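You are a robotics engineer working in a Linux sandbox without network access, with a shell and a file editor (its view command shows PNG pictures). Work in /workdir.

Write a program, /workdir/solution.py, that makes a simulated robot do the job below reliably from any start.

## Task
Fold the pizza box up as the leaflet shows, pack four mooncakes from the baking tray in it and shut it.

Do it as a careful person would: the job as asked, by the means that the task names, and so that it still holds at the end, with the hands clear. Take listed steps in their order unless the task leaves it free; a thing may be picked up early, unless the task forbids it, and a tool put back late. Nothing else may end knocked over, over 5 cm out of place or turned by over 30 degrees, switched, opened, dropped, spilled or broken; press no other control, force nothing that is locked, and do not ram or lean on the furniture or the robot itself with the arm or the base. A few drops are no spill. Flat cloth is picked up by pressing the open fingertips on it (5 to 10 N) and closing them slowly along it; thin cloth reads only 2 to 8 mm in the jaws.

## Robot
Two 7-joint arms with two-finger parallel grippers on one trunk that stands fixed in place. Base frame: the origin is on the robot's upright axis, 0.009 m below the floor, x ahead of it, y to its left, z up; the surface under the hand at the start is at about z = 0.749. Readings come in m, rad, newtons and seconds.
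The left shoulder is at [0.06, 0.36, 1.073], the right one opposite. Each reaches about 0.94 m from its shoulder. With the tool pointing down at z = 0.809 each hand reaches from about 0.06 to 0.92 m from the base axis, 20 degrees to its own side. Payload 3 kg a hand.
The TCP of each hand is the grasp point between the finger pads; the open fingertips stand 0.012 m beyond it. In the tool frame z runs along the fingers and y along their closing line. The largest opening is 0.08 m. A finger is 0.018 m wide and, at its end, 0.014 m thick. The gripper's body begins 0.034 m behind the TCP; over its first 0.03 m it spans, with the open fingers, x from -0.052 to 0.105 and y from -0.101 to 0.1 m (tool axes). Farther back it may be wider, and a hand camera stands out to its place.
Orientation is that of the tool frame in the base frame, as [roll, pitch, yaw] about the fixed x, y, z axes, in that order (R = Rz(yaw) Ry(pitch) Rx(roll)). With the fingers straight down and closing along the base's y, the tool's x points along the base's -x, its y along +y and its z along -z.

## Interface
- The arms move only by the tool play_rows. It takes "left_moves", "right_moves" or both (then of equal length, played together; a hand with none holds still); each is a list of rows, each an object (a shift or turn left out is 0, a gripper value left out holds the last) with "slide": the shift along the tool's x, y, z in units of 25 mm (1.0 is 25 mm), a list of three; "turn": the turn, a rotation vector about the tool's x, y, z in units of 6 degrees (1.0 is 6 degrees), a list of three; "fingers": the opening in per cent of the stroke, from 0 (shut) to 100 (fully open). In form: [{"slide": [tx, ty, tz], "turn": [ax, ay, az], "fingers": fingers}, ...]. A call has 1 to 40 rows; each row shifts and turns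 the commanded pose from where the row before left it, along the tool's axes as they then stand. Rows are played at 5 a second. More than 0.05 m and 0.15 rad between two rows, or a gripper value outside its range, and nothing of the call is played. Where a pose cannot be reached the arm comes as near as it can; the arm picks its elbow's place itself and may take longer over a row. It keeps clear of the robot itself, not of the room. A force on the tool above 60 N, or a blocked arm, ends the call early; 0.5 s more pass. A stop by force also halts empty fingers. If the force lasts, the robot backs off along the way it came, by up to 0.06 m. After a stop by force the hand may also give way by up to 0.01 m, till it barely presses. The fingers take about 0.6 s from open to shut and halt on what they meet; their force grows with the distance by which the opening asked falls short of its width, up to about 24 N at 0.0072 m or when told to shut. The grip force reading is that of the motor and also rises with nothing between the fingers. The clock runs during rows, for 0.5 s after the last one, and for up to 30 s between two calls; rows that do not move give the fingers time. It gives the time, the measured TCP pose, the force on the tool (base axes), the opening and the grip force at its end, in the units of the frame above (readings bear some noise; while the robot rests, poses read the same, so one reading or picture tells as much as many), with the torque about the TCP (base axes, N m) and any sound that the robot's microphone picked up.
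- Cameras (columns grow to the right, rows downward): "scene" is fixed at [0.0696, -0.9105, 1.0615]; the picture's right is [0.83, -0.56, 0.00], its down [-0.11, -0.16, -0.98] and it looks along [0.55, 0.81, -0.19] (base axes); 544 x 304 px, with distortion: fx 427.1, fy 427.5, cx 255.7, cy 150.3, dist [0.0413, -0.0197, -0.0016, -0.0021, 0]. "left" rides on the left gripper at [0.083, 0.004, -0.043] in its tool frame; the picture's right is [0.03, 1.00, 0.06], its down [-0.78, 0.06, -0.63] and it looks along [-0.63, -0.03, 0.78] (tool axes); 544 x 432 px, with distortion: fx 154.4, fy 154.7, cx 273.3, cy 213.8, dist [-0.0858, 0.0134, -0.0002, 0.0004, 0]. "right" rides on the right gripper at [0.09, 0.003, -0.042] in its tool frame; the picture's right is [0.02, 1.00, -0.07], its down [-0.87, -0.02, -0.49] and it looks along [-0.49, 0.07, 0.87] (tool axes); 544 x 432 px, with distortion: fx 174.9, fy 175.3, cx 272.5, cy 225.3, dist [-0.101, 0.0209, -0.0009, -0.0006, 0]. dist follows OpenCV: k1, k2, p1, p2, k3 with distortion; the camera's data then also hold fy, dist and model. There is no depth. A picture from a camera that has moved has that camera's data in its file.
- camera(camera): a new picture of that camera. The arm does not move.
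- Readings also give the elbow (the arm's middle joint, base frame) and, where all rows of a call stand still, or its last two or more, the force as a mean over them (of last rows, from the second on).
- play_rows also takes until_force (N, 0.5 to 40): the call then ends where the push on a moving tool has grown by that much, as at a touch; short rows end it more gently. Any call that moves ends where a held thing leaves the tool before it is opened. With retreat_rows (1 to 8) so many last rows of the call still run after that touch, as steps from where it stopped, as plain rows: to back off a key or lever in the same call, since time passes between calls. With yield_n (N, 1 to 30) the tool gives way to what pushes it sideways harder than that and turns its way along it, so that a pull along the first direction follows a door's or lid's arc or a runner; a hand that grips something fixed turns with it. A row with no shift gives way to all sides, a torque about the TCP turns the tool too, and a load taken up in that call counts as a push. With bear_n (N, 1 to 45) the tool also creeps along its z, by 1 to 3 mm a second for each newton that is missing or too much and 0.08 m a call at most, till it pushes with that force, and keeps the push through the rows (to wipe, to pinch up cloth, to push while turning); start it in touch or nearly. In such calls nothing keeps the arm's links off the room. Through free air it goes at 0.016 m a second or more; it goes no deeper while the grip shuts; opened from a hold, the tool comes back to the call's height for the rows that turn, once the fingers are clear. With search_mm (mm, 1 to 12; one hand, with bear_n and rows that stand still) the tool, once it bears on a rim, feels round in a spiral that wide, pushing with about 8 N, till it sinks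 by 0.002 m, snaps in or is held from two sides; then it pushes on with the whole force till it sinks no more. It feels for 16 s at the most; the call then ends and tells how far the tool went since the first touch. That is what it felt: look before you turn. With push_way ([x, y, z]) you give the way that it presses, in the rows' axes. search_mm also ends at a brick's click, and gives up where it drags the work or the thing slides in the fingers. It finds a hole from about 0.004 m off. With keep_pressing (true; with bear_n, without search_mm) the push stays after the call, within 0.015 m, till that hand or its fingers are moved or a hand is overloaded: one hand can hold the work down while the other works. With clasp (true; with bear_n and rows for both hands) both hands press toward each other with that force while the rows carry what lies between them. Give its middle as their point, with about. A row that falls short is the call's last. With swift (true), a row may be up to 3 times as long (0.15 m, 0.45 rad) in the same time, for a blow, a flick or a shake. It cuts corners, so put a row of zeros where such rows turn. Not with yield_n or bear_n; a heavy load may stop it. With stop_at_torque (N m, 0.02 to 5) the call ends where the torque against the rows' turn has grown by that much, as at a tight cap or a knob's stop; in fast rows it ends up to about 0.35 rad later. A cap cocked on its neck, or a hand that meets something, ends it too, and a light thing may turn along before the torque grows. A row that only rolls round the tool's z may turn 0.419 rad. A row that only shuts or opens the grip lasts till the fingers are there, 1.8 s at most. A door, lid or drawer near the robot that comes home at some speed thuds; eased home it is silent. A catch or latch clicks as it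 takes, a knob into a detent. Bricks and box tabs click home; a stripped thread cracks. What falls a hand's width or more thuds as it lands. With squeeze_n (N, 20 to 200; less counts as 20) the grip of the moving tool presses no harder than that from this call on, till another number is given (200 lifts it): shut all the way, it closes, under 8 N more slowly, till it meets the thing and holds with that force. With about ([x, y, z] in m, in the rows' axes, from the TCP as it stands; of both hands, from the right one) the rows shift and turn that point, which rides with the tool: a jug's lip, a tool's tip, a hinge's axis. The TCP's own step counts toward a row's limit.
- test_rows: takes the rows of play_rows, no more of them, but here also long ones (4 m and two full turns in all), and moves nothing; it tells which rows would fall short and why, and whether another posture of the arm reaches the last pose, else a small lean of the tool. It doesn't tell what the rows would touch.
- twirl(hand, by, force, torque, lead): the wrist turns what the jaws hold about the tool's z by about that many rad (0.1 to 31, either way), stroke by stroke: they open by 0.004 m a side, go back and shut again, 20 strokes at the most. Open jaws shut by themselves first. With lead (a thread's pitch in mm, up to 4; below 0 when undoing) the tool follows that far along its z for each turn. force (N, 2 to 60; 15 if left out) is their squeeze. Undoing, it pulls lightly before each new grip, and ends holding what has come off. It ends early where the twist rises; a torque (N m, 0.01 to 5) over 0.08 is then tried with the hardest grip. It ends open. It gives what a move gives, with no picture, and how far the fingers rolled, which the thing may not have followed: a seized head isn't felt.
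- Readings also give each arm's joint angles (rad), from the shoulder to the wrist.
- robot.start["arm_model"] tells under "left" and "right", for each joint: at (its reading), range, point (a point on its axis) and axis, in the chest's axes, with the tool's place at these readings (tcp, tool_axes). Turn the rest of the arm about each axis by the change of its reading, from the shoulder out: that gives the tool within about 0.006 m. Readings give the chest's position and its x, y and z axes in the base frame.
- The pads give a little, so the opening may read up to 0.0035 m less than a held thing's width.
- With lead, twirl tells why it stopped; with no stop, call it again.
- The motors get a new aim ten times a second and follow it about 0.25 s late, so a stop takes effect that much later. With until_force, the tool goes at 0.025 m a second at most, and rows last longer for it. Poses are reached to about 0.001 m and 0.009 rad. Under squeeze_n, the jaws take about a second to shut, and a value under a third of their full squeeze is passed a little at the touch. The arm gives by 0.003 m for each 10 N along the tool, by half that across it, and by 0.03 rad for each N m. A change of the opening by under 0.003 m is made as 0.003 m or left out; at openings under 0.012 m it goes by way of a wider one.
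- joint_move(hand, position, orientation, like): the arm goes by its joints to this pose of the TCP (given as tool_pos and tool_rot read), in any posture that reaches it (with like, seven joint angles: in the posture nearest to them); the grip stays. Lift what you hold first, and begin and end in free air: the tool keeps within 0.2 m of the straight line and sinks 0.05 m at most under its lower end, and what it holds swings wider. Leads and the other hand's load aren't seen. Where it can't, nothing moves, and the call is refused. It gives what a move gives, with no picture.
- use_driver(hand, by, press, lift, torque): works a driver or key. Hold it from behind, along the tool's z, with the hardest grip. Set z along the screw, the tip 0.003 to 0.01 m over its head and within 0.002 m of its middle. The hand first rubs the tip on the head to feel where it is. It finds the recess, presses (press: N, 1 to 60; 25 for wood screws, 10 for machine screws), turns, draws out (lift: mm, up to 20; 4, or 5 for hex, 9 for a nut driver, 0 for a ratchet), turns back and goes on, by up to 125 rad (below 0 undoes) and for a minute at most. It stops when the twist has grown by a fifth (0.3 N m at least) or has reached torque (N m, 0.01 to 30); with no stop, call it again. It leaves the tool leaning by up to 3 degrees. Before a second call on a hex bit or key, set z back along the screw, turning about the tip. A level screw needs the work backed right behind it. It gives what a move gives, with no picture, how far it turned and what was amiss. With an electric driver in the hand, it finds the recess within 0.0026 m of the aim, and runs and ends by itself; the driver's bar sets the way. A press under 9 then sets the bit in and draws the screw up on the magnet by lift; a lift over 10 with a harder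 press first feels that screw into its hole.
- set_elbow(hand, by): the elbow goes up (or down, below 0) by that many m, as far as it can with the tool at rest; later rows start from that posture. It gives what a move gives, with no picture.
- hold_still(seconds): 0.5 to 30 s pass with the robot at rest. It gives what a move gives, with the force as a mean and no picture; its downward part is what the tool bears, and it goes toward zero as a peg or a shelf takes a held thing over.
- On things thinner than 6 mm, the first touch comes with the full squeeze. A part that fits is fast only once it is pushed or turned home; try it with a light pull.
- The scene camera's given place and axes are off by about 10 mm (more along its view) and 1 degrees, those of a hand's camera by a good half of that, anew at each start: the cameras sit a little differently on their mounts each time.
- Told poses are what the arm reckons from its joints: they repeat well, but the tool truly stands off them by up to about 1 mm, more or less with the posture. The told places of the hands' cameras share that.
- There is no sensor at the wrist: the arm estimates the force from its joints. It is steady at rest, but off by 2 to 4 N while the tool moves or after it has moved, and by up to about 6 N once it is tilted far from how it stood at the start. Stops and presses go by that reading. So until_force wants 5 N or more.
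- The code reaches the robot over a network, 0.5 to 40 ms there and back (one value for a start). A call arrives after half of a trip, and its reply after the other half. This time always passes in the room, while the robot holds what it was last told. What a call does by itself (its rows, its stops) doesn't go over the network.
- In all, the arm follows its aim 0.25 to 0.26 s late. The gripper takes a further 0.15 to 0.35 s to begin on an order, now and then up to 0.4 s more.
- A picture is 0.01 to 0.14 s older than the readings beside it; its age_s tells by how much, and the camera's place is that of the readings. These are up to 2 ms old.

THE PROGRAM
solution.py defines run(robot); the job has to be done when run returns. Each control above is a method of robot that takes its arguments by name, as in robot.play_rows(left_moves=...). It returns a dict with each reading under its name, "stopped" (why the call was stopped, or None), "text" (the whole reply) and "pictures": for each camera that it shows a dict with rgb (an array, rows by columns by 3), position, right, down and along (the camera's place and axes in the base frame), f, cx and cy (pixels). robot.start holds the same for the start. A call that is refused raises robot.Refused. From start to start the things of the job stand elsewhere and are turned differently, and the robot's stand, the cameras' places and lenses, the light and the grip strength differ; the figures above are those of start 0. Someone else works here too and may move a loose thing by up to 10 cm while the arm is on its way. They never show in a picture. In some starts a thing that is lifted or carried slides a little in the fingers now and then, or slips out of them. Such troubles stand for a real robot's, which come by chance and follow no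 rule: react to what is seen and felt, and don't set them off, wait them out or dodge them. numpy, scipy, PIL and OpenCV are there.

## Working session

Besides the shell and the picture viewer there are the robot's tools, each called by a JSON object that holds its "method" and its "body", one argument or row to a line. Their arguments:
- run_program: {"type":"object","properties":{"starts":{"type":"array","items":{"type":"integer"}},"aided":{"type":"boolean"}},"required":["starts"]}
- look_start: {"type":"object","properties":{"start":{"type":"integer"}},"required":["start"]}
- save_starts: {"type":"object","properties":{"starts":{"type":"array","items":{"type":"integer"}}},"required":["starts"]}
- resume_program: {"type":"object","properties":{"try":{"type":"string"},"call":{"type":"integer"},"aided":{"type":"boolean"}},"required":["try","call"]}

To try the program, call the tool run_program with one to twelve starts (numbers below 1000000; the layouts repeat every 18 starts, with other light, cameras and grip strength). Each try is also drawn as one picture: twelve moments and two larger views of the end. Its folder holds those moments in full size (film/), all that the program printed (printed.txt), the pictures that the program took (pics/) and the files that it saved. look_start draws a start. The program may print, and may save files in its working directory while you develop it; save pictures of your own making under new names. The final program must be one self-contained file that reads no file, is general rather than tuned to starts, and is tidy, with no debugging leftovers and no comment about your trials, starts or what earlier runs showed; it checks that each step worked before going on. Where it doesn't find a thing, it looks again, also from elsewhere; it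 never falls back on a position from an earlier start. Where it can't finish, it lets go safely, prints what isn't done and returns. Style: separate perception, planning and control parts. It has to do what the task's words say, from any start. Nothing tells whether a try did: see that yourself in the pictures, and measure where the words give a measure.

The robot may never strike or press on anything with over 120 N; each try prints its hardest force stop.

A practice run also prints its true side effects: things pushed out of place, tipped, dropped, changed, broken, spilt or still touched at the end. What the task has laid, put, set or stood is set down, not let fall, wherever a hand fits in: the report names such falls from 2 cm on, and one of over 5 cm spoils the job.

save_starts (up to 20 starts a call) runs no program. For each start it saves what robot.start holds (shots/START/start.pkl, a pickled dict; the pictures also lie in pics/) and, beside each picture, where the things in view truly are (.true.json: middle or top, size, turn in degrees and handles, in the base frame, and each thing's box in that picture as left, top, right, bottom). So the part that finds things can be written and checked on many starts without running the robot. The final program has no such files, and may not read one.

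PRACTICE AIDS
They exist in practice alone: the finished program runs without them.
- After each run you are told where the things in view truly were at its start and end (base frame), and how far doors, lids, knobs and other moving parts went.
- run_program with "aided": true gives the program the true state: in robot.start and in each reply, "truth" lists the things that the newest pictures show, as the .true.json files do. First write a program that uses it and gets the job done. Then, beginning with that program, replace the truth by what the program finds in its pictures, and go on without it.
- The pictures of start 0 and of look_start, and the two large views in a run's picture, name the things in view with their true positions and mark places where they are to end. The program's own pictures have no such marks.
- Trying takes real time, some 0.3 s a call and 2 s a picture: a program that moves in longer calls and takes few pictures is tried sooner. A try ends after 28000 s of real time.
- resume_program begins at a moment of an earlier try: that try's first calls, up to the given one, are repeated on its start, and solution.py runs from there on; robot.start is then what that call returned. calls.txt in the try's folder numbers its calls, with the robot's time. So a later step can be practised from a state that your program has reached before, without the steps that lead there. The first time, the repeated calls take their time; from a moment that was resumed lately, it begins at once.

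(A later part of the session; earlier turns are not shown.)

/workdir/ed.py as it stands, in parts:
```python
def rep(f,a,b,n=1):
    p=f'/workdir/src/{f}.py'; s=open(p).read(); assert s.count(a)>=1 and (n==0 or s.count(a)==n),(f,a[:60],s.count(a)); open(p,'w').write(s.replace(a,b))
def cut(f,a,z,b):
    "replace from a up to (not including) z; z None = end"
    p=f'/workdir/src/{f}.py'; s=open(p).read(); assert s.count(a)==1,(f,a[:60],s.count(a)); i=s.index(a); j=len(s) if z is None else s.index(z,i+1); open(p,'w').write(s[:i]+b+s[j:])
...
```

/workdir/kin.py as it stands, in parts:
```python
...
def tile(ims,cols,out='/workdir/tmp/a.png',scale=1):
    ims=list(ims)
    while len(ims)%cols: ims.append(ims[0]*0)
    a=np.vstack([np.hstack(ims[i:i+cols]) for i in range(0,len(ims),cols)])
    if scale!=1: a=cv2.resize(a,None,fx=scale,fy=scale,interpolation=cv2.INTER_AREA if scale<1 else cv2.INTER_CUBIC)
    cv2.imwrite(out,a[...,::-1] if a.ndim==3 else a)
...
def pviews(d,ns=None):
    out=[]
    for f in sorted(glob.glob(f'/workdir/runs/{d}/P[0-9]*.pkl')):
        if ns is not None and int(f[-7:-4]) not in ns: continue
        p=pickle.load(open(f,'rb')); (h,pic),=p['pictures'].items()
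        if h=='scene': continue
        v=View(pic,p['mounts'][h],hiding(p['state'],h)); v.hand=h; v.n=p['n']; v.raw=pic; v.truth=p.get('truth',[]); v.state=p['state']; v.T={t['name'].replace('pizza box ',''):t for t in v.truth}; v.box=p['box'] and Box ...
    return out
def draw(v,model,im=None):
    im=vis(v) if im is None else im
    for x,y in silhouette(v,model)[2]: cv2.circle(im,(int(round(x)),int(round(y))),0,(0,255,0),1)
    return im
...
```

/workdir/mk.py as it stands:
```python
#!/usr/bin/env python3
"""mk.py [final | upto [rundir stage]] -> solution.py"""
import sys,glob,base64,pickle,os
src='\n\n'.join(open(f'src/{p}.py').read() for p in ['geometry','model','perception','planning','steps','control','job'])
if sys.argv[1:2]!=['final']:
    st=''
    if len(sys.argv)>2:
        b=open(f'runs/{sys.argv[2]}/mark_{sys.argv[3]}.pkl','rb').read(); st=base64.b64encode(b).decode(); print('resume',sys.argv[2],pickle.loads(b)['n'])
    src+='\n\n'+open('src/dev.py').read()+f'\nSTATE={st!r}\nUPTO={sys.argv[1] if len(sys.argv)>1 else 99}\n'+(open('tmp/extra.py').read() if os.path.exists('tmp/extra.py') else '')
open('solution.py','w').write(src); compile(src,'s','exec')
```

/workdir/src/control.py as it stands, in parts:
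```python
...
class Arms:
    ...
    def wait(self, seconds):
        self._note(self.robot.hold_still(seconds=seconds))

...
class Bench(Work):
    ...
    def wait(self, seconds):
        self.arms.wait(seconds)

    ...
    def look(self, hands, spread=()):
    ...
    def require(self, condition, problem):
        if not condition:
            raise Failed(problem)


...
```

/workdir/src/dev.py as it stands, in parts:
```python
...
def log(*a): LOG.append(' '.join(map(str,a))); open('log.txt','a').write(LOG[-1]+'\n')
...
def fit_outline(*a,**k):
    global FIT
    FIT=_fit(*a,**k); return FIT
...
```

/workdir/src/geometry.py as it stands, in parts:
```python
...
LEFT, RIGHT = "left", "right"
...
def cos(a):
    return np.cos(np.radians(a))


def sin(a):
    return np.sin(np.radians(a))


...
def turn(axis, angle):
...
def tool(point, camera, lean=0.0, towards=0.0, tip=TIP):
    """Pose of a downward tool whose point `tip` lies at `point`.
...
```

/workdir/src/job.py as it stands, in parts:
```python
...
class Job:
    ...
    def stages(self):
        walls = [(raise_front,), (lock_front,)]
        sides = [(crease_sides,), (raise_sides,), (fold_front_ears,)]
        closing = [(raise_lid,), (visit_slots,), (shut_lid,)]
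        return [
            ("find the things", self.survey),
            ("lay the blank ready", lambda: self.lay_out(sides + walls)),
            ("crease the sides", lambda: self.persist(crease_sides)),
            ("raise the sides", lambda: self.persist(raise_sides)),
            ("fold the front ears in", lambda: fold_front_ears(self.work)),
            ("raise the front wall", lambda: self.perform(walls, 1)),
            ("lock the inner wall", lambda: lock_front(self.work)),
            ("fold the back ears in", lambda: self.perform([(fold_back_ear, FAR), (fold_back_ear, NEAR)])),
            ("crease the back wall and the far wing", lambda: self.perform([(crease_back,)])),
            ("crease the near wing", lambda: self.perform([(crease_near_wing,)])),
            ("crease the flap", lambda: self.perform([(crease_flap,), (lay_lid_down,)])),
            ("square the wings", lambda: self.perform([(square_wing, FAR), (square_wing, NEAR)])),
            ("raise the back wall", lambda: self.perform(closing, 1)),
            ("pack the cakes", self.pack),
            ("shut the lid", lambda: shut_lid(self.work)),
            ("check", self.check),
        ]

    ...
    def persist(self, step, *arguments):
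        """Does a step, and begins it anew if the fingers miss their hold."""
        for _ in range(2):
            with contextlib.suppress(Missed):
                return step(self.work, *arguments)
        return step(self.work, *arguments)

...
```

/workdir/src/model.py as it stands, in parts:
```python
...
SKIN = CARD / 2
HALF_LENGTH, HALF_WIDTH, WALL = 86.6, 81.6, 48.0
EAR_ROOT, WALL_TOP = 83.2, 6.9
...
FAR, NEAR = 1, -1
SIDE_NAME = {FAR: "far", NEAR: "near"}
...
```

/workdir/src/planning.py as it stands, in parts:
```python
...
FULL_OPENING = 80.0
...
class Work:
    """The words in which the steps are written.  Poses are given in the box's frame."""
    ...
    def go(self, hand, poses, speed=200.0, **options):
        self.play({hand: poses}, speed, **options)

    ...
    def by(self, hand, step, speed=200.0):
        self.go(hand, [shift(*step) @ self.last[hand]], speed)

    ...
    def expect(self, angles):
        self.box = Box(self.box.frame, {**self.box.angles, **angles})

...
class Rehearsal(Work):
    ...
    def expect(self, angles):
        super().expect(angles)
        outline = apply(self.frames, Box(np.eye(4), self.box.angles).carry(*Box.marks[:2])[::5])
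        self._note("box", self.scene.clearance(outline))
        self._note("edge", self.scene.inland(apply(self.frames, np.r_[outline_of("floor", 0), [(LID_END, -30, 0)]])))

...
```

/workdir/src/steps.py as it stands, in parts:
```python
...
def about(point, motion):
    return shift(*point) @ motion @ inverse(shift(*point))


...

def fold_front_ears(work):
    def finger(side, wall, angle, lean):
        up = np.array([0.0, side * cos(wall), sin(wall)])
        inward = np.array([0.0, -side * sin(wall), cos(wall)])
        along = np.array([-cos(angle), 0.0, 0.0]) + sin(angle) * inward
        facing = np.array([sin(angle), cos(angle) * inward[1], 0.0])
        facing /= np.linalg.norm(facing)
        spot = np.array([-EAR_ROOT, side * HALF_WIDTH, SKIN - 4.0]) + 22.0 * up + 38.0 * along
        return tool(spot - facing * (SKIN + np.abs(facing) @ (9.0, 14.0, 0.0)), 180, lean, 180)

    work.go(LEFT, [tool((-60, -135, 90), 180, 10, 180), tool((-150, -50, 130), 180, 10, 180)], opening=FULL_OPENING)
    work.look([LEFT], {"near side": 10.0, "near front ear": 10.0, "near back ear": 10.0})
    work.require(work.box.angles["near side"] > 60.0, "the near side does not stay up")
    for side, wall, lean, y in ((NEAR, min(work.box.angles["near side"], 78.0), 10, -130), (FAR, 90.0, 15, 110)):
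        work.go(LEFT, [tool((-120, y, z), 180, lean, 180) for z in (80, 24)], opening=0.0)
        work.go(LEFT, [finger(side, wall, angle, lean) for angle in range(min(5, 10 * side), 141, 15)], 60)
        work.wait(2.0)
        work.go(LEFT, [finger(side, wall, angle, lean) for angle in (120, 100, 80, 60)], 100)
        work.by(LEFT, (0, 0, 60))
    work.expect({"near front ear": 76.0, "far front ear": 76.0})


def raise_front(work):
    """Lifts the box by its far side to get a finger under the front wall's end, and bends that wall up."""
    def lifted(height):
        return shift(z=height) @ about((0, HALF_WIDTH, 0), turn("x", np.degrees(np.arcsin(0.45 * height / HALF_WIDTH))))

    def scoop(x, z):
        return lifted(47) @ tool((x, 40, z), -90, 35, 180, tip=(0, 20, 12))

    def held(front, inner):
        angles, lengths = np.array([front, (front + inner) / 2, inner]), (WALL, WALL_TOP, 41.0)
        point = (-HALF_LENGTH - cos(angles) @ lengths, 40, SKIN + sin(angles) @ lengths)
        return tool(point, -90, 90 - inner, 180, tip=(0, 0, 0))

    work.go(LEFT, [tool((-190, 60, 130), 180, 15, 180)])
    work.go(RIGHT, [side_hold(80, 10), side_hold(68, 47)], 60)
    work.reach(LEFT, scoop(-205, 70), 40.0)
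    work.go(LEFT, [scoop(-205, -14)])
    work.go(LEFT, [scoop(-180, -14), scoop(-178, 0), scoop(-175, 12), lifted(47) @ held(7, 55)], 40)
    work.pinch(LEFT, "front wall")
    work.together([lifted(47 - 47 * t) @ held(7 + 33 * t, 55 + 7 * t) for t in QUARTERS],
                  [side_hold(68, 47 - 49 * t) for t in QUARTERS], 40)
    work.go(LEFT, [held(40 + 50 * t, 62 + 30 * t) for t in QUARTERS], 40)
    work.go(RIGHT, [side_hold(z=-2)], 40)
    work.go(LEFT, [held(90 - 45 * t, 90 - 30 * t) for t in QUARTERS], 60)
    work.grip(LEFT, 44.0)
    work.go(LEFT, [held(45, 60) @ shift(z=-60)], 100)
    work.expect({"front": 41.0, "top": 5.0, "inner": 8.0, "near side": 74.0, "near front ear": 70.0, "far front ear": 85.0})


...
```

```bash
cd /workdir && cat dry.py q ed.py; cat kin.py | head -60
```

```text
"""dry run of solution.py on a kinematic mock: prints arm clearance and joint margins per call"""
import sys,os,base64,io,contextlib
from kin import *
import kin
class Mock:
    class Refused(Exception): pass
    def __init__(s,reading,n=0,z0=749.1,verbose=True):
        s.q={h:np.array(reading[h+'_joint angles']) for h in HANDS}; s.w={h:reading[h+'_gripper_width'] for h in HANDS}
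        s.aim={h:K[h].forward(s.q[h])[0] for h in HANDS}; s.n=n; s.z0=z0; s.log=[]; s.verbose=verbose
        s.start={**kin._s,**s.reply()}
    def reply(s):
        r=dict(time=0,stopped=None,text='',pictures={})
        for h in HANDS:
            r[h+'_tool_pos']=s.aim[h][:3,3]/1000; r[h+'_tool_rot']=Rotation.from_matrix(s.aim[h][:3,:3]).as_euler('xyz')
            r[h+'_ft_force']=[0,0,0]; r[h+'_gripper_width']=s.w[h]; r[h+'_joint angles']=list(s.q[h]); r[h+'_finger_force']=0
        return r
    def play_rows(s,**kw):
        s.n+=1; hs=[h for h in HANDS if h+'_moves' in kw]; g=(999,); m=(999,); low=999; tr=999; err=0
        for i in range(len(kw[hs[0]+'_moves'])):
            for h in hs:
                row=kw[h+'_moves'][i]; d=shift(*np.multiply(row.get('slide',[0,0,0]),25)); d[:3,:3]=Rotation.from_rotvec(np.radians(np.multiply(row.get('turn',[0,0,0]),6))).as_matrix()
                s.aim[h]=s.aim[h]@d; s.q[h]=follow(K[h],s.q[h],s.aim[h])
                err=max(err,np.linalg.norm(K[h].forward(s.q[h])[0][:3,3]-s.aim[h][:3,3]))
                if 'fingers' in row: s.w[h]=row['fingers']*0.0008
                mm=np.degrees(np.minimum(s.q[h]-K[h].limits[:,0],K[h].limits[:,1]-s.q[h])); m=min(m,(round(mm.min()),h[0]+str(mm.argmin()+1)))
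                c,r=K[h].balls(s.q[h]); tr=min(tr,(np.hypot(c[3:,0],c[3:,1])-r[3:]).min())
                low=min(low,apply(s.aim[h],[(0,100,-34),(0,-100,-34),(105,0,-34),(-52,0,-43)])[:,2].min()-s.z0)
            g=min(g,gap(s.q[LEFT],s.q[RIGHT]))
        s.log.append((s.n,g,m,low,tr,err))
        if s.verbose and (s.verbose>1 or g[0]<35 or m[0]<12 or low<8 or tr<100 or err>1): print(s.n,''.join(h[0] for h in hs),'gap',g,'margin',m,'low %.0f trunk %.0f err %.0f'%(low,tr,err),'sw',[round(K[h].swivel(K[h].forward(s.q[h])[1])) for h in HANDS],*([s.q[h] for h in hs] if s.verbose>2 else []),file=sys.stderr)
        return s.reply()
    def joint_move(s,hand,position,orientation,like): s.n+=1; s.q[hand]=np.array(like); return s.reply()
    def hold_still(s,**k): s.n+=1; return s.reply()
    def camera(s,**k): s.n+=1; return dict(pictures={})
if __name__=='__main__':
    ns={}; exec(open('/workdir/solution.py').read(),ns)
    st=pickle.loads(base64.b64decode(ns['STATE'])) if ns['STATE'] else None
    m=Mock(st['reading'] if st else kin._s,st['n'] if st else 0,verbose=len(sys.argv))
    if st: m.aim=dict(st['aim'])
    os.makedirs('/tmp/dry',exist_ok=True); os.chdir('/tmp/dry')
    with contextlib.redirect_stdout(io.StringIO()): ns['run'](m)
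    print('dry ok',m.n)
#!/bin/bash
cd /workdir && PYTHONPATH=$PYTHONPATH:/workdir python3 "$@"
def rep(f,a,b,n=1):
    p=f'/workdir/src/{f}.py'; s=open(p).read(); assert s.count(a)>=1 and (n==0 or s.count(a)==n),(f,a[:60],s.count(a)); open(p,'w').write(s.replace(a,b))
def cut(f,a,z,b):
    "replace from a up to (not including) z; z None = end"
    p=f'/workdir/src/{f}.py'; s=open(p).read(); assert s.count(a)==1,(f,a[:60],s.count(a)); i=s.index(a); j=len(s) if z is None else s.index(z,i+1); open(p,'w').write(s[:i]+b+s[j:])
def add(f,b):
    open(f'/workdir/src/{f}.py','a').write(b)
import pickle
exec(open('/workdir/src/geometry.py').read())
import os
if os.path.exists('/workdir/src/model.py'): exec(open('/workdir/src/model.py').read())
exec(open('/workdir/src/planning.py').read())
np.set_printoptions(precision=2,suppress=True,linewidth=200)
_s=pickle.load(open('/workdir/shots/0/start.pkl','rb'))
K={h:Kinematics(_s,h) for h in HANDS}
for _k in K.values(): _k.limits[3,1]=2.95
def gap(ql,qr):
    a,ra=K[LEFT].balls(ql); b,rb=K[RIGHT].balls(qr)
    d=np.linalg.norm(a[:,None]-b,axis=2)-ra[:,None]-rb
    return round(d.min()),tuple(int(i) for i in np.unravel_index(d.argmin(),d.shape))
def follow(k,q,pose): return k.solve(pose,None,q)[0]
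exec(open('/workdir/src/steps.py').read())
exec(open('/workdir/src/perception.py').read())
def rpose(r,h):
    p=shift(*np.multiply(r[h+'_tool_pos'],1000.)); p[:3,:3]=Rotation.from_euler('xyz',r[h+'_tool_rot']).as_matrix(); return p
import glob
def hiding(st,h):
    hide=[s for k in HANDS for s in gripper_shapes(rpose(st,k),1000*st[k+'_gripper_width'])]
    o=LEFT if h==RIGHT else RIGHT
    return hide+[m+1.15*r*BALL for m,r in zip(*K[o].balls(np.array(st[o+'_joint angles'])))]
def views(d,mounts=None):
    out=[]; mounts=mounts or {h:np.zeros(6) for h in HANDS}
    for f in sorted(glob.glob(f'/workdir/runs/{d}/P[0-9]*.pkl')):
        p=pickle.load(open(f,'rb')); (h,pic),=p['pictures'].items()
        if h=='scene': continue
        v=View(pic,mounts[h],hiding(p['state'],h)); v.hand=h; v.n=p['n']; v.raw=pic; v.truth=p.get('truth',[]); v.state=p['state']; v.T={t['name'].replace('pizza box ',''):t for t in v.truth}; out.append(v)
    return out
def tile(ims,cols,out='/workdir/tmp/a.png',scale=1):
    ims=list(ims)
    while len(ims)%cols: ims.append(ims[0]*0)
    a=np.vstack([np.hstack(ims[i:i+cols]) for i in range(0,len(ims),cols)])
    if scale!=1: a=cv2.resize(a,None,fx=scale,fy=scale,interpolation=cv2.INTER_AREA if scale<1 else cv2.INTER_CUBIC)
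    cv2.imwrite(out,a[...,::-1] if a.ndim==3 else a)
def vis(v): return np.ascontiguousarray(np.clip(v.rgb*190*(0.5+0.5*v.clear[...,None]),0,255).astype('uint8'))
def surveyed(d,z):
    M={h:np.zeros(6) for h in HANDS}; V=views(d,M)
    box,_,sh=fit_outline(V,Box(search_blank(V,z)[0]),dict(x=20,y=20,yaw=5),list(M.values()))
    T={}
    for v in V: T.update(v.T)
    return V,box,T
import warnings; warnings.simplefilter("ignore")
def layout(s):
    L=pickle.load(open(f'/workdir/tmp/layout{s}.pkl','rb')); return L,Scene([L['edge']],L['leaflet'],L['tray'])
class Loud(Rehearsal):
    def _settle(s,w):
        s.worst={k:min(np.min(v),getattr(s,'worst',{}).get(k,np.inf)) for k,v in s.room.items()}; Rehearsal._settle(s,w)
    def cost(s,*a): s.worst={}; return Rehearsal.cost(s,*a)
    def _stand(s,hand,pose,swivel=None):
        Rehearsal._stand(s,hand,pose,swivel)
        if not hasattr(s,'log'): s.log=[]
        q=s.joints[hand][0]; k=K[hand]; m=np.degrees(np.minimum(q-k.limits[:,0],k.limits[:,1]-q)); c,r=s.balls[hand]; cl=s.scene.clearance(c[0])-r
        s.log.append((round(m.min()),hand[0]+str(m.argmin()+1)+'+-'[int(q[m.argmin()]<k.limits[m.argmin()].mean())],tuple(pose[:3,3].round().astype(int).tolist()),'sw%d'%k.swivel(k.forward(q)[1]),round(cl.min()),int(cl.argmin())))
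def pviews(d,ns=None):
    out=[]
    for f in sorted(glob.glob(f'/workdir/runs/{d}/P[0-9]*.pkl')):
        if ns is not None and int(f[-7:-4]) not in ns: continue
        p=pickle.load(open(f,'rb')); (h,pic),=p['pictures'].items()
```

```bash
cd /workdir && cp -r src old/src_099 && cat > tmp/q.py <<'EOF'
from ed import *
cut('steps','def fold_front_ears(work):','def raise_front(work):','''def fold_front_ear(work, side):
    """Sweeps a front ear in with the shut fingertips, so low that its side does not tip inward."""
    def finger(angle):
        up = np.array([0.0, side * cos(wall), sin(wall)])
        inward = np.array([0.0, -side * sin(wall), cos(wall)])
        along = np.array([-cos(angle), 0.0, 0.0]) + sin(angle) * inward
        facing = np.array([sin(angle), cos(angle) * inward[1], 0.0])
        facing /= np.linalg.norm(facing)
        spot = np.array([-EAR_ROOT, side * HALF_WIDTH, SKIN - 4.0]) + height * up + 40.0 * along
        point = spot - facing * (SKIN + np.abs(facing) @ (9.0, 14.0, 0.0))
        return about(point, turn("x", tilt * max(cos(angle), 0.0))) @ tool(point, 180, lean, 180)

    wall, height, lean, tilt, y = 90.0, 22.0, 15, 0, 110
    if side == NEAR:
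        work.go(LEFT, [tool((-60, -135, 90), 180, 10, 180), tool((-150, -50, 130), 180, 10, 180)], opening=FULL_OPENING)
        work.look([LEFT], {"near side": 10.0, "near front ear": 10.0, "near back ear": 10.0})
        work.require(work.box.angles["near side"] > 60.0, "the near side does not stay up")
        wall, height, lean, tilt, y = min(work.box.angles["near side"], 78.0), 18.0, 10, 14, -130
    work.go(LEFT, [tool((-120, y, z), 180, lean, 180) for z in (80, 24)], opening=0.0)
    work.go(LEFT, [finger(angle) for angle in range(min(5, 10 * side), 141, 15)], 60)
    work.wait(2.0)
    work.go(LEFT, [finger(angle) for angle in (120, 100, 80, 60)], 100)
    work.by(LEFT, (0, 0, 60))
    work.expect({SIDE_NAME[side] + " front ear": 76.0})


''')
rep('job','(fold_front_ears,)]','(fold_front_ear, NEAR), (fold_front_ear, FAR)]')
rep('job','lambda: fold_front_ears(self.work))','lambda: [self.persist(fold_front_ear, side) for side in (NEAR, FAR)])')
EOF
./q tmp/q.py; cat > tmp/extra.py <<'EOF'
_go=Work.go
def go2(w,hand,poses,speed=200.0,**o):
    if len(poses)>8:
        for k,p in enumerate(poses):
            _go(w,hand,[p],speed,**o)
    else: _go(w,hand,poses,speed,**o)
Work.go=go2
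EOF
./mk.py 4 098_start55 4; rm tmp/extra.py
```

```text
resume 098_start55 109
```

{"method": "resume_program", "body": {
  "try": "098_start55",
  "call": 109,
  "aided": true
}}

```text
start 55: the program ran to its end; ended at 229 s after 31 calls; force stops 0; side effects: cake box left side is still touched; picture: runs/100_start55/film.png
truly, at the start (base frame, m): pizza box middle [0.492, -0.052, 0.736], turned -160.0 degrees; mooncake middle [0.471, 0.386, 0.75], turned -133.0 degrees; pizza box inside top [0.492, -0.053, 0.737], turned -160.0 degrees; mooncake middle [0.488, 0.298, 0.75], turned -169.0 degrees; mooncake middle [0.417, 0.323, 0.75], turned -78.0 degrees; mooncake middle [0.53, 0.36, 0.75], turned 72.0 degrees; pizza box left side middle [0.591, -0.015, 0.736], turned to 0.0 degrees (shut 90.0, open 0.0); box leaflet middle [0.793, 0.057, 0.867], turned -76.0 degrees; pizza box left back ear middle [0.628, -0.119, 0.736], turned to 0.0 degrees (shut 90.0, open 0.0); pizza box back wall middle [0.53, -0.156, 0.736], turned to -0.0 degrees (shut 90.0, open 0.0); pizza box left front ear middle [0.552, 0.09, 0.736], turned to -0.0 degrees (shut 90.0, open 0.0); pizza box front wall middle [0.454, 0.053, 0.736], turned to -0.0 degrees (shut 90.0, open 0.0); pizza box left lid wing middle [0.657, -0.225, 0.736], turned to 0.0 degrees (shut 90.0, open 0.0); pizza box wall top middle [0.444, 0.078, 0.736], turned to -0.0 degrees (shut 90.0, open 0.0); baking tray middle [0.484, 0.347, 0.741], turned -116.0 degrees; pizza box right side middle [0.392, -0.088, 0.736], turned to 0.0 degrees (shut 90.0, open 0.0)
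truly, at the end (base frame, m): pizza box middle [0.502, -0.119, 0.736], turned 171.0 degrees; mooncake middle [0.471, 0.386, 0.75], turned -133.0 degrees; pizza box inside top [0.502, -0.121, 0.737], turned 171.0 degrees; mooncake middle [0.488, 0.298, 0.75], turned -169.0 degrees; mooncake middle [0.417, 0.323, 0.75], turned -78.0 degrees; mooncake middle [0.53, 0.36, 0.75], turned 72.0 degrees; pizza box left side middle [0.583, -0.131, 0.76], turned to 89.3 degrees (shut 90.0, open 0.0); pizza box left back ear middle [0.566, -0.24, 0.76], turned to 1.2 degrees (shut 90.0, open 0.0); pizza box left front ear middle [0.568, -0.038, 0.76], turned to 77.1 degrees (shut 90.0, open 0.0); pizza box back wall middle [0.486, -0.229, 0.736], turned to 0.0 degrees (shut 90.0, open 0.0); pizza box front wall middle [0.519, -0.01, 0.736], turned to 0.2 degrees (shut 90.0, open 0.0); pizza box wall top middle [0.523, 0.018, 0.736], turned to -0.0 degrees (shut 90.0, open 0.0); pizza box inner wall middle [0.527, 0.044, 0.736], turned to 0.0 degrees (shut 90.0, open 0.0); pizza box right front ear middle [0.457, -0.023, 0.766], turned to 80.9 degrees (shut 90.0, open 0.0); pizza box left lid wing middle [0.564, -0.35, 0.736], turned to 1.4 degrees (shut 90.0, open 0.0); pizza box right side middle [0.416, -0.106, 0.759], turned to 76.9 degrees (shut 90.0, open 0.0)
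truly, parts that move: pizza box left side turns from 90 (shut) to 0 (open) degrees: 0 at the start, 0 to 89.6 on the way, 89.3 at the end; pizza box left back ear turns from 90 (shut) to 0 (open) degrees: 0 at the start, 0 to 1.2 on the way, 1.2 at the end; pizza box back wall turns from 90 (shut) to 0 (open) degrees: -0 at the start, -0 to -0 on the way, 0 at the end; pizza box left front ear turns from 90 (shut) to 0 (open) degrees: -0 at the start, -0 to 139.3 on the way, 77.1 at the end; pizza box front wall turns from 90 (shut) to 0 (open) degrees: -0 at the start, -0 to 0.2 on the way, 0.2 at the end; pizza box left lid wing turns from 90 (shut) to 0 (open) degrees: 0 at the start, 0 to 1.4 on the way, 1.4 at the end; pizza box wall top turns from 90 (shut) to 0 (open) degrees: -0 at the start, -0 to -0 on the way, -0 at the end; pizza box right side turns from 90 (shut) to 0 (open) degrees: 0 at the start, 0 to 87.2 on the way, 76.9 at the end
done 140 l -116,56,79 e 1.7,1.0,-0.4 F -1,-0,-0 w0 #2,-0,1 y-0 t0 LS89 RS77 LFE77 RFE81
```

```bash
cd /workdir && ./lg 100_start55 4 5 220 | head -20
```

```text
== 4 fold the front ears in 109 [ 502.2 -115.4  -98.5]
110 l -150,-49,130 e 0.2,0.8,0.3 F -0,-1,0 w80 #4,0,1 y-1 LS89 RS82
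111 LOOK 0.86 #2,-0,1 RS=80(82)±1 RFE=-0(-1)±1 RBE=0(?)±10
112 l -119,-130,23 e 0.6,0.0,-0.6 F 0,0,0 w0 #2,-0,1 LS89 RS82
113 l -118,-108,14 e 1.1,0.3,0.4 F -1,-0,1 w0 #2,-0,1 LS89 RS82
114 l -123,-97,15 e 1.1,0.7,-0.3 F -1,-1,1 w0 #2,-0,1 LS89 RS82 RFE6
115 l -126,-88,17 e 0.9,0.2,-0.4 F -1,-1,1 w0 #2,-0,1 LS89 RS87 RFE12
116 l -125,-78,19 e 1.4,0.0,-0.4 F -0,-2,0 w0 #0,1,1 LS90 RS87 RFE27
117 l -121,-66,21 e 0.9,0.2,-0.1 F -1,-1,-0 w0 #0,2,1 y-1 LS89 RS87 RFE45
118 l -113,-56,22 e 0.8,0.1,-0.1 F -1,-2,1 w0 #0,2,1 y-1 LS89 RS87 RFE63
119 l -102,-49,22 e 1.0,0.3,-0.6 F -2,0,1 w0 #0,2,1 y-1 LS89 RS87 RFE81
120 l -91,-45,22 e 0.6,-0.1,-0.6 F -3,-0,1 w0 #0,1,1 LS89 RS86 RFE99
121 l -82,-43,23 e 1.3,0.4,0.2 F -2,0,1 w0 #0,1,1 LS89 RS86 RFE117
122 l -73,-44,21 e 1.0,0.3,-0.2 F -2,1,2 w0 #0,1,1 LS89 RS85 RFE132
123 l -63,-46,20 e 0.8,0.3,0.2 F -2,2,1 w0 #0,1,1 LS89 RS82 RFE146
124 wait #0,1,1 LS89 RS81 RFE146
125 l -115,-60,22 e 1.8,-0.2,0.1 F -0,1,0 w0 #0,1,1 LS89 RS77 RFE81
126 l -116,-59,81 e 0.9,0.3,-0.3 F -0,1,-1 w0 #0,1,1 LS89 RS77 RFE81
127 l -118,111,22 e 2.0,1.2,-1.2 F -1,-0,0 w0 #0,1,1 LS89 RFE81
128 l -123,95,19 e 1.9,0.9,0.1 F -1,2,2 w0 #0,1,1 LS90 RS77 LFE15 RFE81
```

```bash
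cd /workdir && cat > tmp/stat.py <<'EOF'
import glob,re,collections,numpy as np,sys
D=collections.defaultdict(list); S=collections.defaultdict(list)
for pre in sys.argv[1:]:
  for f in sorted(glob.glob(f'runs/{pre}*/log.txt')):
    st=None;k=0
    for l in open(f):
        if l.startswith('=='): st=int(l.split()[1]);k=0
        elif ' LOOK ' in l:
            k+=1
            kk=k if st not in (1,13) else 0
            S[st,kk].append(float(l.split()[2]))
            for n,m,t,s in re.findall(r'(\w+)=(-?\d+)\(([-\d?]+)\)±(\d+)',l):
                D[st,kk,n].append((int(m),np.nan if t=='?' else int(t),int(s),f[5:16]))
for k,v in sorted(S.items()): print(k,'share min %.2f med %.2f n%d'%(min(v),np.median(v),len(v)),*['| %s m%d..%d t%.0f..%.0f err %.0f..%.0f'%(kk[2],min(x[0] for x in w),max(x[0] for x in w),np.nanmin([x[1] for x in w]),np.nanmax([x[1] for x in w]),np.nanmin([x[0]-x[1] for x in w]),np.nanmax([x[0]-x[1] for x in w])) for kk,w in D.items() if kk[:2]==k])
EOF
./q -W ignore tmp/stat.py 094 095 098
```

```text
(1, 0) share min 0.75 med 0.97 n48
(2, 1) share min 0.84 med 0.97 n23
(2, 2) share min 0.97 med 0.97 n1
(3, 1) share min 0.56 med 0.62 n23 | LS m6..20 t19..21 err -13..0 | RS m54..63 t62..64 err -8..1
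(4, 1) share min 0.85 med 0.97 n22 | RS m79..83 t80..82 err -2..1 | RFE m-1..0 t-1..-1 err 0..1 | RBE m0..0 t-1..-1 err 1..1
(6, 1) share min 0.68 med 0.81 n21 | FW m39..45 t40..43 err -1..3 | WT m3..9 t4..7 err -2..5 | IW m5..9 t8..11 err -4..0 | RS m71..77 t74..77 err -3..1
(7, 1) share min 0.77 med 0.95 n20 | LBE m0..1 t0..1 err -1..0
(7, 2) share min 0.66 med 0.98 n20 | RBE m-3..-1 tnan..nan err nan..nan
(9, 1) share min 0.59 med 0.86 n20 | BW m28..33 t32..33 err -5..1 | LID m-1..6 tnan..nan err nan..nan | LW m46..149 tnan..nan err nan..nan
(10, 1) share min 0.68 med 0.91 n20 | BW m27..33 t31..33 err -4..0 | LID m-2..4 tnan..nan err nan..nan | LW m47..149 tnan..nan err nan..nan | RW m47..52 tnan..nan err nan..nan
(10, 2) share min 0.72 med 0.93 n20 | BW m25..33 t29..32 err -4..2 | LID m-4..5 tnan..nan err nan..nan | FL m46..52 tnan..nan err nan..nan
(11, 1) share min 0.70 med 0.95 n20 | BW m0..2 tnan..nan err nan..nan | LW m48..149 t50..51 err -2..99 | RW m48..57 tnan..nan err nan..nan
(11, 2) share min 0.81 med 0.95 n20 | BW m-1..0 tnan..nan err nan..nan | LW m93..96 t93..96 err -1..0 | RW m48..58 tnan..nan err nan..nan
(11, 3) share min 0.68 med 0.96 n20 | BW m0..1 tnan..nan err nan..nan | LW m93..96 tnan..nan err nan..nan | RW m49..51 t49..50 err -1..1
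(11, 4) share min 0.87 med 0.94 n20 | BW m-1..0 tnan..nan err nan..nan | LW m91..96 tnan..nan err nan..nan | RW m92..96 t92..97 err -1..1
(12, 1) share min 0.68 med 0.92 n20 | BW m32..39 t39..40 err -8..-1 | LID m1..9 tnan..nan err nan..nan
(13, 0) share min 0.85 med 0.95 n100 | BW m34..39 t39..40 err -6..0
(14, 1) share min 0.69 med 0.94 n20 | BW m34..39 tnan..nan err nan..nan | LID m0..8 tnan..nan err nan..nan
(15, 1) share min 0.97 med 0.99 n20 | BW m85..89 t87..90 err -2..0 | LID m92..93 t92..95 err -3..1
```

```bash
cd /workdir && cat src/perception.py
```

```text
# ---------------------------------------------------------------------------
# Perception
# ---------------------------------------------------------------------------

PICTURE = (680, 520)


def nudge(pose, change):
    """`pose` shifted and turned in its own axes by six small numbers."""
    step = shift(*change[:3])
    step[:3, :3] = Rotation.from_rotvec(np.radians(change[3:])).as_matrix()
    return pose @ step


def sample(image, pixels):
    pixels = np.asarray(pixels, np.float32)
    return cv2.remap(image, pixels[..., 0], pixels[..., 1], cv2.INTER_LINEAR, borderMode=cv2.BORDER_REPLICATE)


def white_of(colours, grey):
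    """Colour of the commonest bright surface that has about the tint of `grey`."""
    tint = np.log(colours[:, 0] / colours[:, 2] * grey[2] / grey[0])
    counts, bins = np.histogram(tint, np.arange(-0.4, 0.42, 0.02), weights=(colours / grey).min(axis=1) ** 3)
    peak = bins[ndimage.gaussian_filter1d(counts, 1.0).argmax()] + 0.01
    return np.median(colours[np.abs(tint - peak) < 0.04], axis=0)


def camera_pose(picture):
    pose = shift(*np.multiply(picture["position"], 1000.0))
    pose[:3, :3] = np.transpose([picture["right"], picture["down"], picture["along"]])
    return pose


class View:
    """A picture of a hand's camera, freed of distortion and colour cast.

    `mount` corrects the camera's told pose; `hiding` lists the robot's convex parts.
    """

    def __init__(self, picture, mount, hiding):
        self.mount = mount
        self.told = camera_pose(picture)
        self.focal = picture["f"]
        self.centre = np.array(PICTURE) / 2.0
        lens = np.array([[self.focal, 0, picture["cx"] - 0.5],
                         [0, picture.get("fy", self.focal), picture["cy"] - 0.5], [0, 0, 1]])
        ideal = np.array([[self.focal, 0, self.centre[0]], [0, self.focal, self.centre[1]], [0, 0, 1]])
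        column, row = cv2.initUndistortRectifyMap(lens, np.array(picture.get("dist", np.zeros(5)), float), None,
                                                  ideal, PICTURE, cv2.CV_32FC1)
        height, width, _ = picture["rgb"].shape
        rgb = cv2.remap(picture["rgb"].astype(np.float32), column, row, cv2.INTER_CUBIC).clip(1.0)
        inside = ndimage.binary_erosion((column > 1) & (column < width - 2) & (row > 1) & (row < height - 2))
        robot, colours = self.cover(hiding) > 0, cv2.blur(rgb, (5, 5))
        self.clear = (inside & ~robot).astype(np.float32)
        self.rgb = rgb / white_of(colours[inside & ~robot][::7], np.median(colours[inside & robot][::7], axis=0))
        smooth = cv2.GaussianBlur(self.rgb, (0, 0), 1.0) + 0.03
        self.grey = self.rgb.mean(axis=2)
        self.warmth = np.log(smooth[..., 0] / smooth[..., 2])

    @property
    def pose(self):
        return nudge(self.told, self.mount)

    def project(self, points):
        local = apply(inverse(self.pose), points)
        depth = np.maximum(local[..., 2:], 0.02 * np.linalg.norm(local, axis=-1, keepdims=True))
        return local[..., :2] / depth * self.focal + self.centre

    def cover(self, shapes, zoom=1):
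        """Mask of the pixels that convex shapes cover."""
        mask = np.zeros((PICTURE[1] * zoom, PICTURE[0] * zoom), np.uint8)
        pose = self.pose
        for shape in shapes:
            if ((shape - pose[:3, 3]) @ pose[:3, 2]).max() > 0:
                corners = np.round(self.project(shape) * zoom * 8).astype(np.int32)
                cv2.fillConvexPoly(mask, cv2.convexHull(corners), 1, shift=3)
        return mask

    def read(self, image, points):
        """Values of `image` at a grid of base-frame points; NaN where they are not in view."""
        pixels = self.project(points)
        return np.where(sample(self.clear, pixels) > 0.99, sample(image, pixels), np.nan)


CELL = 4.0
PLAN = np.dstack(np.meshgrid(np.arange(150.0, 1100.0, CELL), np.arange(-1000.0, 700.0, CELL), 0.0, indexing="ij"))


def from_above(views, z, measure):
    """Mean over the views of a measure of their pixels, on the level plan at height z."""
    layers = np.array([view.read(measure(view), PLAN + (0.0, 0.0, z)) for view in views])
    return (np.nansum(layers, axis=0) / (np.isfinite(layers).sum(axis=0) + 0.1)).astype(np.float32)


def warmer_than(level):
    return lambda view: np.clip((view.warmth - level) / 0.1, -1.0, 1.0)


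def darker_than_around(view):
    return np.clip((0.8 - view.grey / ndimage.maximum_filter(cv2.blur(view.grey, (3, 3)), 15).clip(0.1, 1.1)) / 0.15, -1.0, 1.0)


def stencil(shapes, width=0.0):
    """Mask of polygons about the middle of a square of plan cells, grown by `width`."""
    half = int(max(np.abs(shape).max() for shape in shapes) * 1.42 / CELL) + 12
    mask = np.zeros((2 * half + 1, 2 * half + 1), np.uint8)
    for shape in shapes:
        cv2.fillPoly(mask, [np.round((np.array(shape)[:, ::-1] / CELL + half) * 16).astype(np.int32)], 1, shift=4)
    return (ndimage.distance_transform_edt(mask == 0) * CELL <= width).astype(np.float32)


def contrast(inside, whole):
    """Pattern that scores 1 where `inside` is 1 and the rest of `whole` is -1."""
    return (inside / inside.sum() - (whole - inside) / (whole - inside).sum()) / 2


def best_match(pairs, yaws, z):
    """Frame in which the patterns of (plan, pattern) pairs match best, and their mean score."""
    best = (None, -np.inf)
    for yaw in yaws:
        score = 0.0
        for plan, pattern in pairs:
            spin = cv2.getRotationMatrix2D((len(pattern) // 2,) * 2, float(yaw), 1.0)
            score += cv2.filter2D(plan, -1, cv2.warpAffine(pattern, spin, pattern.shape),
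                                  borderType=cv2.BORDER_CONSTANT) / len(pairs)
        if score.max() > best[1]:
            x, y, _ = PLAN[np.unravel_index(score.argmax(), score.shape)]
            best = flat_pose(x, y, z, yaw), score.max()
    return best


def search_blank(views, table):
    shapes = [outline for *_, outline in PANELS.values()]
    brown = from_above(views, table + CARD, warmer_than(Box.warmth))
    return best_match([(brown, contrast(stencil(shapes), stencil(shapes, 32.0)))], range(-180, 180, 3), table)


def search_leaflet(views, table):
    """Frame at the middle of the leaflet's foot, with x to its back, by the rows of its drawings."""
    pairs = []
    for up, warmth, drawings in LEAFLET_ROWS:
        back = up * sin(LEAFLET_LEAN)
        whole = stencil([[(back, -LEAFLET_HALF), (back, LEAFLET_HALF)]], CELL)
        across = (np.arange(len(whole)) - len(whole) // 2) * CELL
        drawn = np.any([np.abs(across - middle) < half for middle, half in drawings], axis=0)
        pairs.append((from_above(views, table + up * cos(LEAFLET_LEAN), warmer_than(warmth)),
                      contrast(whole * drawn, whole)))
    return best_match(pairs, range(-60, 61, 2), table)


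def search_table_edge(views, table, inward, within):
    """Frame on an edge of the table, by the step in brightness; its x points about to the bearing `inward`."""
    layers = [view.read(np.log(cv2.blur(view.grey, (2, 2)) + 0.05), PLAN + (0.0, 0.0, table)) for view in views]
    slopes = np.tanh(np.tensordot((cos(inward), sin(inward)), np.gradient(layers, axis=(1, 2)), 1) / 0.06)
    rise = np.nansum(slopes, axis=0) / (np.isfinite(slopes).sum(axis=0) + 0.7) * within
    line = stencil([[(0.0, -400.0), (0.0, 400.0)]])
    return best_match([(rise.astype(np.float32), line / line.sum())], inward + np.arange(-25.0, 25.1, 0.5), table)


def search_cakes(views, table, warmth, count=6):
    """Rough middles of the likeliest cakes, with their scores."""
    golden = from_above(views, table + CAKE_TOP - 5.0, warmer_than(warmth))
    disc = [[(0.0, 0.0)]]
    score = cv2.filter2D(golden, -1, contrast(stencil(disc, 22.0), stencil(disc, 34.0)))
    found = []
    for _ in range(count):
        middle = PLAN[np.unravel_index(score.argmax(), score.shape)]
        found.append((middle[:2], score.max()))
        score[np.linalg.norm(PLAN - middle, axis=2) < 40.0] = -1.0
    return found


def search_batch(views, table):
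    """Rough middles of the four cakes that lie together."""
    middles, scores = map(np.array, zip(*search_cakes(views, table, Cakes.warmth)))
    near = np.linalg.norm(middles[:, None] - middles, axis=2) < 180.0
    return middles[near[(near @ scores ** 2).argmax()]][:4]


def measure_crust(view, table, middles):
    """A warmth that tells the cakes at `middles` from card."""
    tops = np.array([[(*middle, table + CAKE_TOP) for middle in middles]])
    return np.clip(0.78 * np.nanmedian(view.read(cv2.blur(view.warmth, (7, 7)), tops)), 0.45, 0.9)


def search_tray(views, table, cakes):
    """Frame of the baking tray, by its dark rim round the cakes."""
    dark = from_above(views, table + 7.0, darker_than_around)
    dark[np.linalg.norm(PLAN[..., :2] - np.median(cakes, axis=0), axis=2) > 190.0] = 0.0
    core = [strip(14.0 - TRAY_HALF[0], TRAY_HALF[1] - 14.0, TRAY_HALF[0] - 14.0, TRAY_HALF[1] - 14.0)]
    rim, surround = (stencil(core, width) - stencil(core, 4.0) for width in (16.0, 40.0))
    return best_match([(dark, contrast(rim, surround))], range(0, 180, 3), table)


def silhouette(view, box):
    """Marks of the box that lie on its outline in a view: panels, points, pixels and outward normals."""
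    parts, marks, ways = box.marks
    covered = view.cover(box.slabs(), zoom=2).astype(np.float32)
    under, over, ahead = (view.project(box.carry(parts, marks + offset))
                          for offset in (0.0, box.through, ways))
    across = (ahead - under)[:, ::-1] * (1.0, -1.0)
    across /= np.linalg.norm(across, axis=1, keepdims=True) + 1e-9
    found = []
    for normals in (across, -across):
        upper = (((over - under) * normals).sum(axis=1) > 0)[:, None]
        pixels = np.where(upper, over, under)
        probes = pixels[:, None] + np.array([-3.0, -1.5, 1.2, 2.5, 4.0])[:, None] * normals[:, None]
        keep = (np.all((sample(covered, 2 * probes) > 0.5) == (True, True, False, False, False), axis=1)
                & np.all(sample(view.clear, probes) > 0.99, axis=1))
        found.append((parts[keep], (marks + upper * box.through)[keep], pixels[keep], normals[keep]))
    return [np.concatenate(column) for column in zip(*found)]


def trace_edge(view, pixels, normals, reach, warmth):
    """How far along each normal the brown ends; NaN where it does not within `reach` pixels."""
    steps = np.arange(-reach - 4.0, reach + 4.1, 0.5)
    probes = pixels[:, None] + steps[:, None] * normals[:, None]
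    brown = np.clip((sample(view.warmth, probes) - warmth) / 0.3 + 0.5, 0.0, 1.0)
    drop = ndimage.correlate1d(brown, np.r_[np.ones(7), 0.0, -np.ones(7)] / 7.0, mode="nearest")
    drop *= (ndimage.minimum_filter1d(sample(view.clear, probes), 13) > 0.99) & (np.abs(steps) <= reach)
    rough = (drop * (1.0 - 0.3 * np.abs(steps) / reach)).argmax(axis=1)
    slope = np.abs(ndimage.gaussian_filter1d(sample(view.grey, probes), 1.4, order=1, mode="nearest"))
    peak = (slope * (np.abs(steps - steps[rough, None]) <= 2.0)).argmax(axis=1)
    weight = slope ** 3 * (np.abs(steps - steps[peak, None]) <= 1.5) + 1e-12
    return np.where(drop[np.arange(len(rough)), rough] > 0.45, weight @ steps / weight.sum(axis=1), np.nan)


def fit_outline(views, box, spread, mounts=(), reaches=(14.0, 8.0, 4.0, 3.0)):
    """Fits the box's outline to the views.

    `spread` tells what may change (see Box.changed) and by about how much; the camera corrections
    in `mounts` are adjusted too.  Gives the box, the uncertainty left and the share of outline found.
    """
    scale = np.r_[list(spread.values()), np.tile((5.0, 5.0, 5.0, 0.7, 0.7, 0.7), len(mounts))]
    values = np.concatenate([np.zeros(len(spread)), *mounts]) / scale

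    def settle(values):
        for mount, correction in zip(mounts, (values * scale)[len(spread):].reshape(-1, 6)):
            mount[:] = correction
        return box.changed(dict(zip(spread, values * scale)))

    def misses(values):
        trial = settle(values)
        return np.concatenate([[0.0]] + [((view.project(trial.carry(panels, points)) - seen) * normals).sum(axis=1)
                                         for view, panels, points, seen, normals in matches])

    for reach in reaches:
        matches, expected = [], 1
        for view in views:
            panels, points, pixels, normals = silhouette(view, settle(values))
            if len(panels):
                offsets = trace_edge(view, pixels, normals, reach, box.warmth)
                ok = np.isfinite(offsets)
                matches.append((view, panels[ok], points[ok], pixels[ok] + offsets[ok, None] * normals[ok], normals[ok]))
                expected += len(panels)
        for tolerance in (reach / 2.0, reach / 3.0, reach / 4.0):
            miss = misses(values)
            slopes = np.transpose([(misses(values + step) - miss) / 0.01 for step in 0.01 * np.eye(len(values))])
            weighted = slopes.T * 0.25 / (1.0 + (miss / tolerance) ** 2)
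            information = weighted @ slopes + np.eye(len(values))
            values = values - np.linalg.solve(information, weighted @ miss + values)
    doubt = dict(zip(spread, np.sqrt(np.diag(np.linalg.inv(information))) * scale))
    return settle(values), doubt, np.sum(np.abs(misses(values)) < 1.5) / expected


def search_box(views, box, spread):
    """The box, changed within about `spread`, whose shape covers the brown of the views best."""
    browns = [warmer_than(box.warmth)(view) * view.clear for view in views]
    middle, width = np.zeros(len(spread)), np.array(list(spread.values()))
    chance = np.random.default_rng(0)
    for _ in range(9):
        trials = middle + width * chance.normal(size=(160, len(spread)))
        shapes = [box.changed(dict(zip(spread, trial))).slabs() for trial in trials]
        scores = [sum(np.sum(brown * view.cover(slabs)) for view, brown in zip(views, browns)) for slabs in shapes]
        best = trials[np.argsort(scores)[-20:]]
        middle, width = best.mean(axis=0), 0.8 * best.std(axis=0) + 0.2 * width
    return box.changed(dict(zip(spread, middle)))
```

```bash
cd /workdir && grep -H "LOOK.*LW=1[0-9][0-9]" runs/09[458]*/log.txt | cut -c1-170; grep -H "LOOK.* LS=" runs/09[458]*/log.txt | cut -c1-170; sed -n 60,90p kin.py
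```

```text
runs/094_start48/log.txt:196 LOOK 0.59 #-2,0,1 y-0 BW=28(33)±2 LID=6(?)±3 LW=149(?)±15
runs/094_start48/log.txt:205 LOOK 0.68 #-2,-0,1 y-0 BW=29(33)±3 LID=4(?)±3 LW=149(?)±8 RW=52(?)±3
runs/094_start48/log.txt:222 LOOK 0.70 #-0,1,1 y0 BW=2(?)±0 LW=149(50)±8 RW=57(?)±5
runs/095_start52/log.txt:195 LOOK 0.68 #-0,-2,2 y0 BW=33(33)±1 LID=0(?)±2 LW=120(?)±11
runs/095_start52/log.txt:204 LOOK 0.78 #-0,-2,2 y0 BW=33(33)±2 LID=-1(?)±3 LW=120(?)±8 RW=47(?)±3
runs/095_start52/log.txt:222 LOOK 0.82 #-0,-1,2 y0 BW=1(?)±0 LW=120(51)±8 RW=50(?)±6
runs/094_start26/log.txt:90 LOOK 0.66 #0,0,3 y-0 LS=14(20)±3 RS=57(63)±4
runs/094_start30/log.txt:90 LOOK 0.60 #0,1,3 y-0 LS=16(20)±2 RS=60(63)±4
runs/094_start42/log.txt:90 LOOK 0.65 #1,1,3 y0 LS=17(20)±2 RS=58(63)±3
runs/094_start48/log.txt:91 LOOK 0.56 #0,1,1 y0 LS=6(19)±5 RS=63(64)±2
runs/094_start49/log.txt:111 LOOK 0.60 #1,2,4 y0 LS=17(20)±2 RS=58(63)±4
runs/094_start50/log.txt:89 LOOK 0.64 #1,1,3 y0 LS=16(20)±2 RS=57(63)±4
runs/094_start51/log.txt:93 LOOK 0.60 #-0,-0,3 y-0 LS=18(20)±2 RS=57(63)±4
runs/094_start52/log.txt:88 LOOK 0.62 #-1,-0,3 y0 LS=19(20)±2 RS=63(63)±4
runs/095_start52/log.txt:88 LOOK 0.62 #0,-0,4 y0 LS=18(20)±2 RS=63(63)±4
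runs/095_start53/log.txt:91 LOOK 0.60 #-0,0,3 y-0 LS=18(20)±2 RS=56(63)±4
runs/095_start55/log.txt:87 LOOK 0.61 #1,1,3 y-0 LS=16(19)±2 RS=54(62)±4
runs/095_start56/log.txt:89 LOOK 0.68 #0,0,4 y-0 LS=19(20)±2 RS=63(63)±4
runs/095_start57/log.txt:87 LOOK 0.68 #1,-1,3 y0 LS=20(21)±2 RS=63(62)±4
runs/095_start58/log.txt:90 LOOK 0.65 #1,0,2 y-0 LS=18(19)±2 RS=63(64)±4
runs/095_start59/log.txt:84 LOOK 0.65 #0,-0,3 y-0 LS=19(20)±2 RS=63(62)±4
runs/095_start60/log.txt:87 LOOK 0.66 #-0,-0,3 y0 LS=17(20)±2 RS=63(62)±4
runs/095_start61/log.txt:86 LOOK 0.62 #0,-1,4 y-0 LS=16(20)±3 RS=63(62)±4
runs/095_start63/log.txt:90 LOOK 0.62 #0,1,3 y0 LS=16(20)±2 RS=58(62)±4
runs/095_start64/log.txt:84 LOOK 0.62 #1,0,3 y-0 LS=20(20)±2 RS=63(63)±4
runs/098_start54/log.txt:116 LOOK 0.62 #-0,1,3 y-0 LS=18(20)±2 RS=63(63)±4
runs/098_start55/log.txt:96 LOOK 0.61 #1,-0,3 y0 LS=18(19)±2 RS=63(62)±4
runs/098_start57/log.txt:100 LOOK 0.69 #0,-1,2 y0 LS=19(20)±2 RS=63(62)±4
runs/098_start58/log.txt:106 LOOK 0.67 #1,-0,3 y-0 LS=17(20)±2 RS=58(63)±3
        p=pickle.load(open(f,'rb')); (h,pic),=p['pictures'].items()
        if h=='scene': continue
        v=View(pic,p['mounts'][h],hiding(p['state'],h)); v.hand=h; v.n=p['n']; v.raw=pic; v.truth=p.get('truth',[]); v.state=p['state']; v.T={t['name'].replace('pizza box ',''):t for t in v.truth}; v.box=p['box'] and Box(*p['box']); out.append(v)
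    return out
def draw(v,model,im=None):
    im=vis(v) if im is None else im
    for x,y in silhouette(v,model)[2]: cv2.circle(im,(int(round(x)),int(round(y))),0,(0,255,0),1)
    return im
def mark(d,i):
    st=pickle.load(open(f'/workdir/runs/{d}/mark_{i}.pkl','rb')); W=Work(Box(*st['box']),st['work']['last'],st['work']['opening']); return st,Scene(*st['scene']),W
```

```bash
cd /workdir && cat > tmp/q.py <<'EOF'
from kin import *
ims=[]
for d,n,sp in (('094_start48',88,{"far side": 8.0, "near side": 4.0}),('098_start55',96,{"far side": 8.0, "near side": 4.0}),('094_start48',193,{"back": 10.0, "lid": 4.0,"far wing":15.}),('095_start52',195,{"back": 10.0, "lid": 4.0,"far wing":15.})):
    v,=pviews(d,[n])
    b,doubt,sh=fit_outline([v],v.box,dict(x=.7,y=.7,yaw=.35,**sp))
    print(d,n,sh,{k:(round(b.angles[k]),round(doubt[k])) for k in sp})
    ims.append(draw(v,b))
tile(ims,2)
EOF
./q tmp/q.py
```

```text
094_start48 88 0.42857142857142855 {'far side': (17, 4), 'near side': (63, 4)}
098_start55 96 0.6056338028169014 {'far side': (18, 2), 'near side': (63, 4)}
094_start48 193 0.5507246376811594 {'back': (32, 3), 'lid': (1, 4), 'far wing': (48, 4)}Traceback (most recent call last):
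  File "/workdir/tmp/q.py", line 4, in <module>
    v,=pviews(d,[n])
    ^^
ValueError: not enough values to unpack (expected 1, got 0)
```

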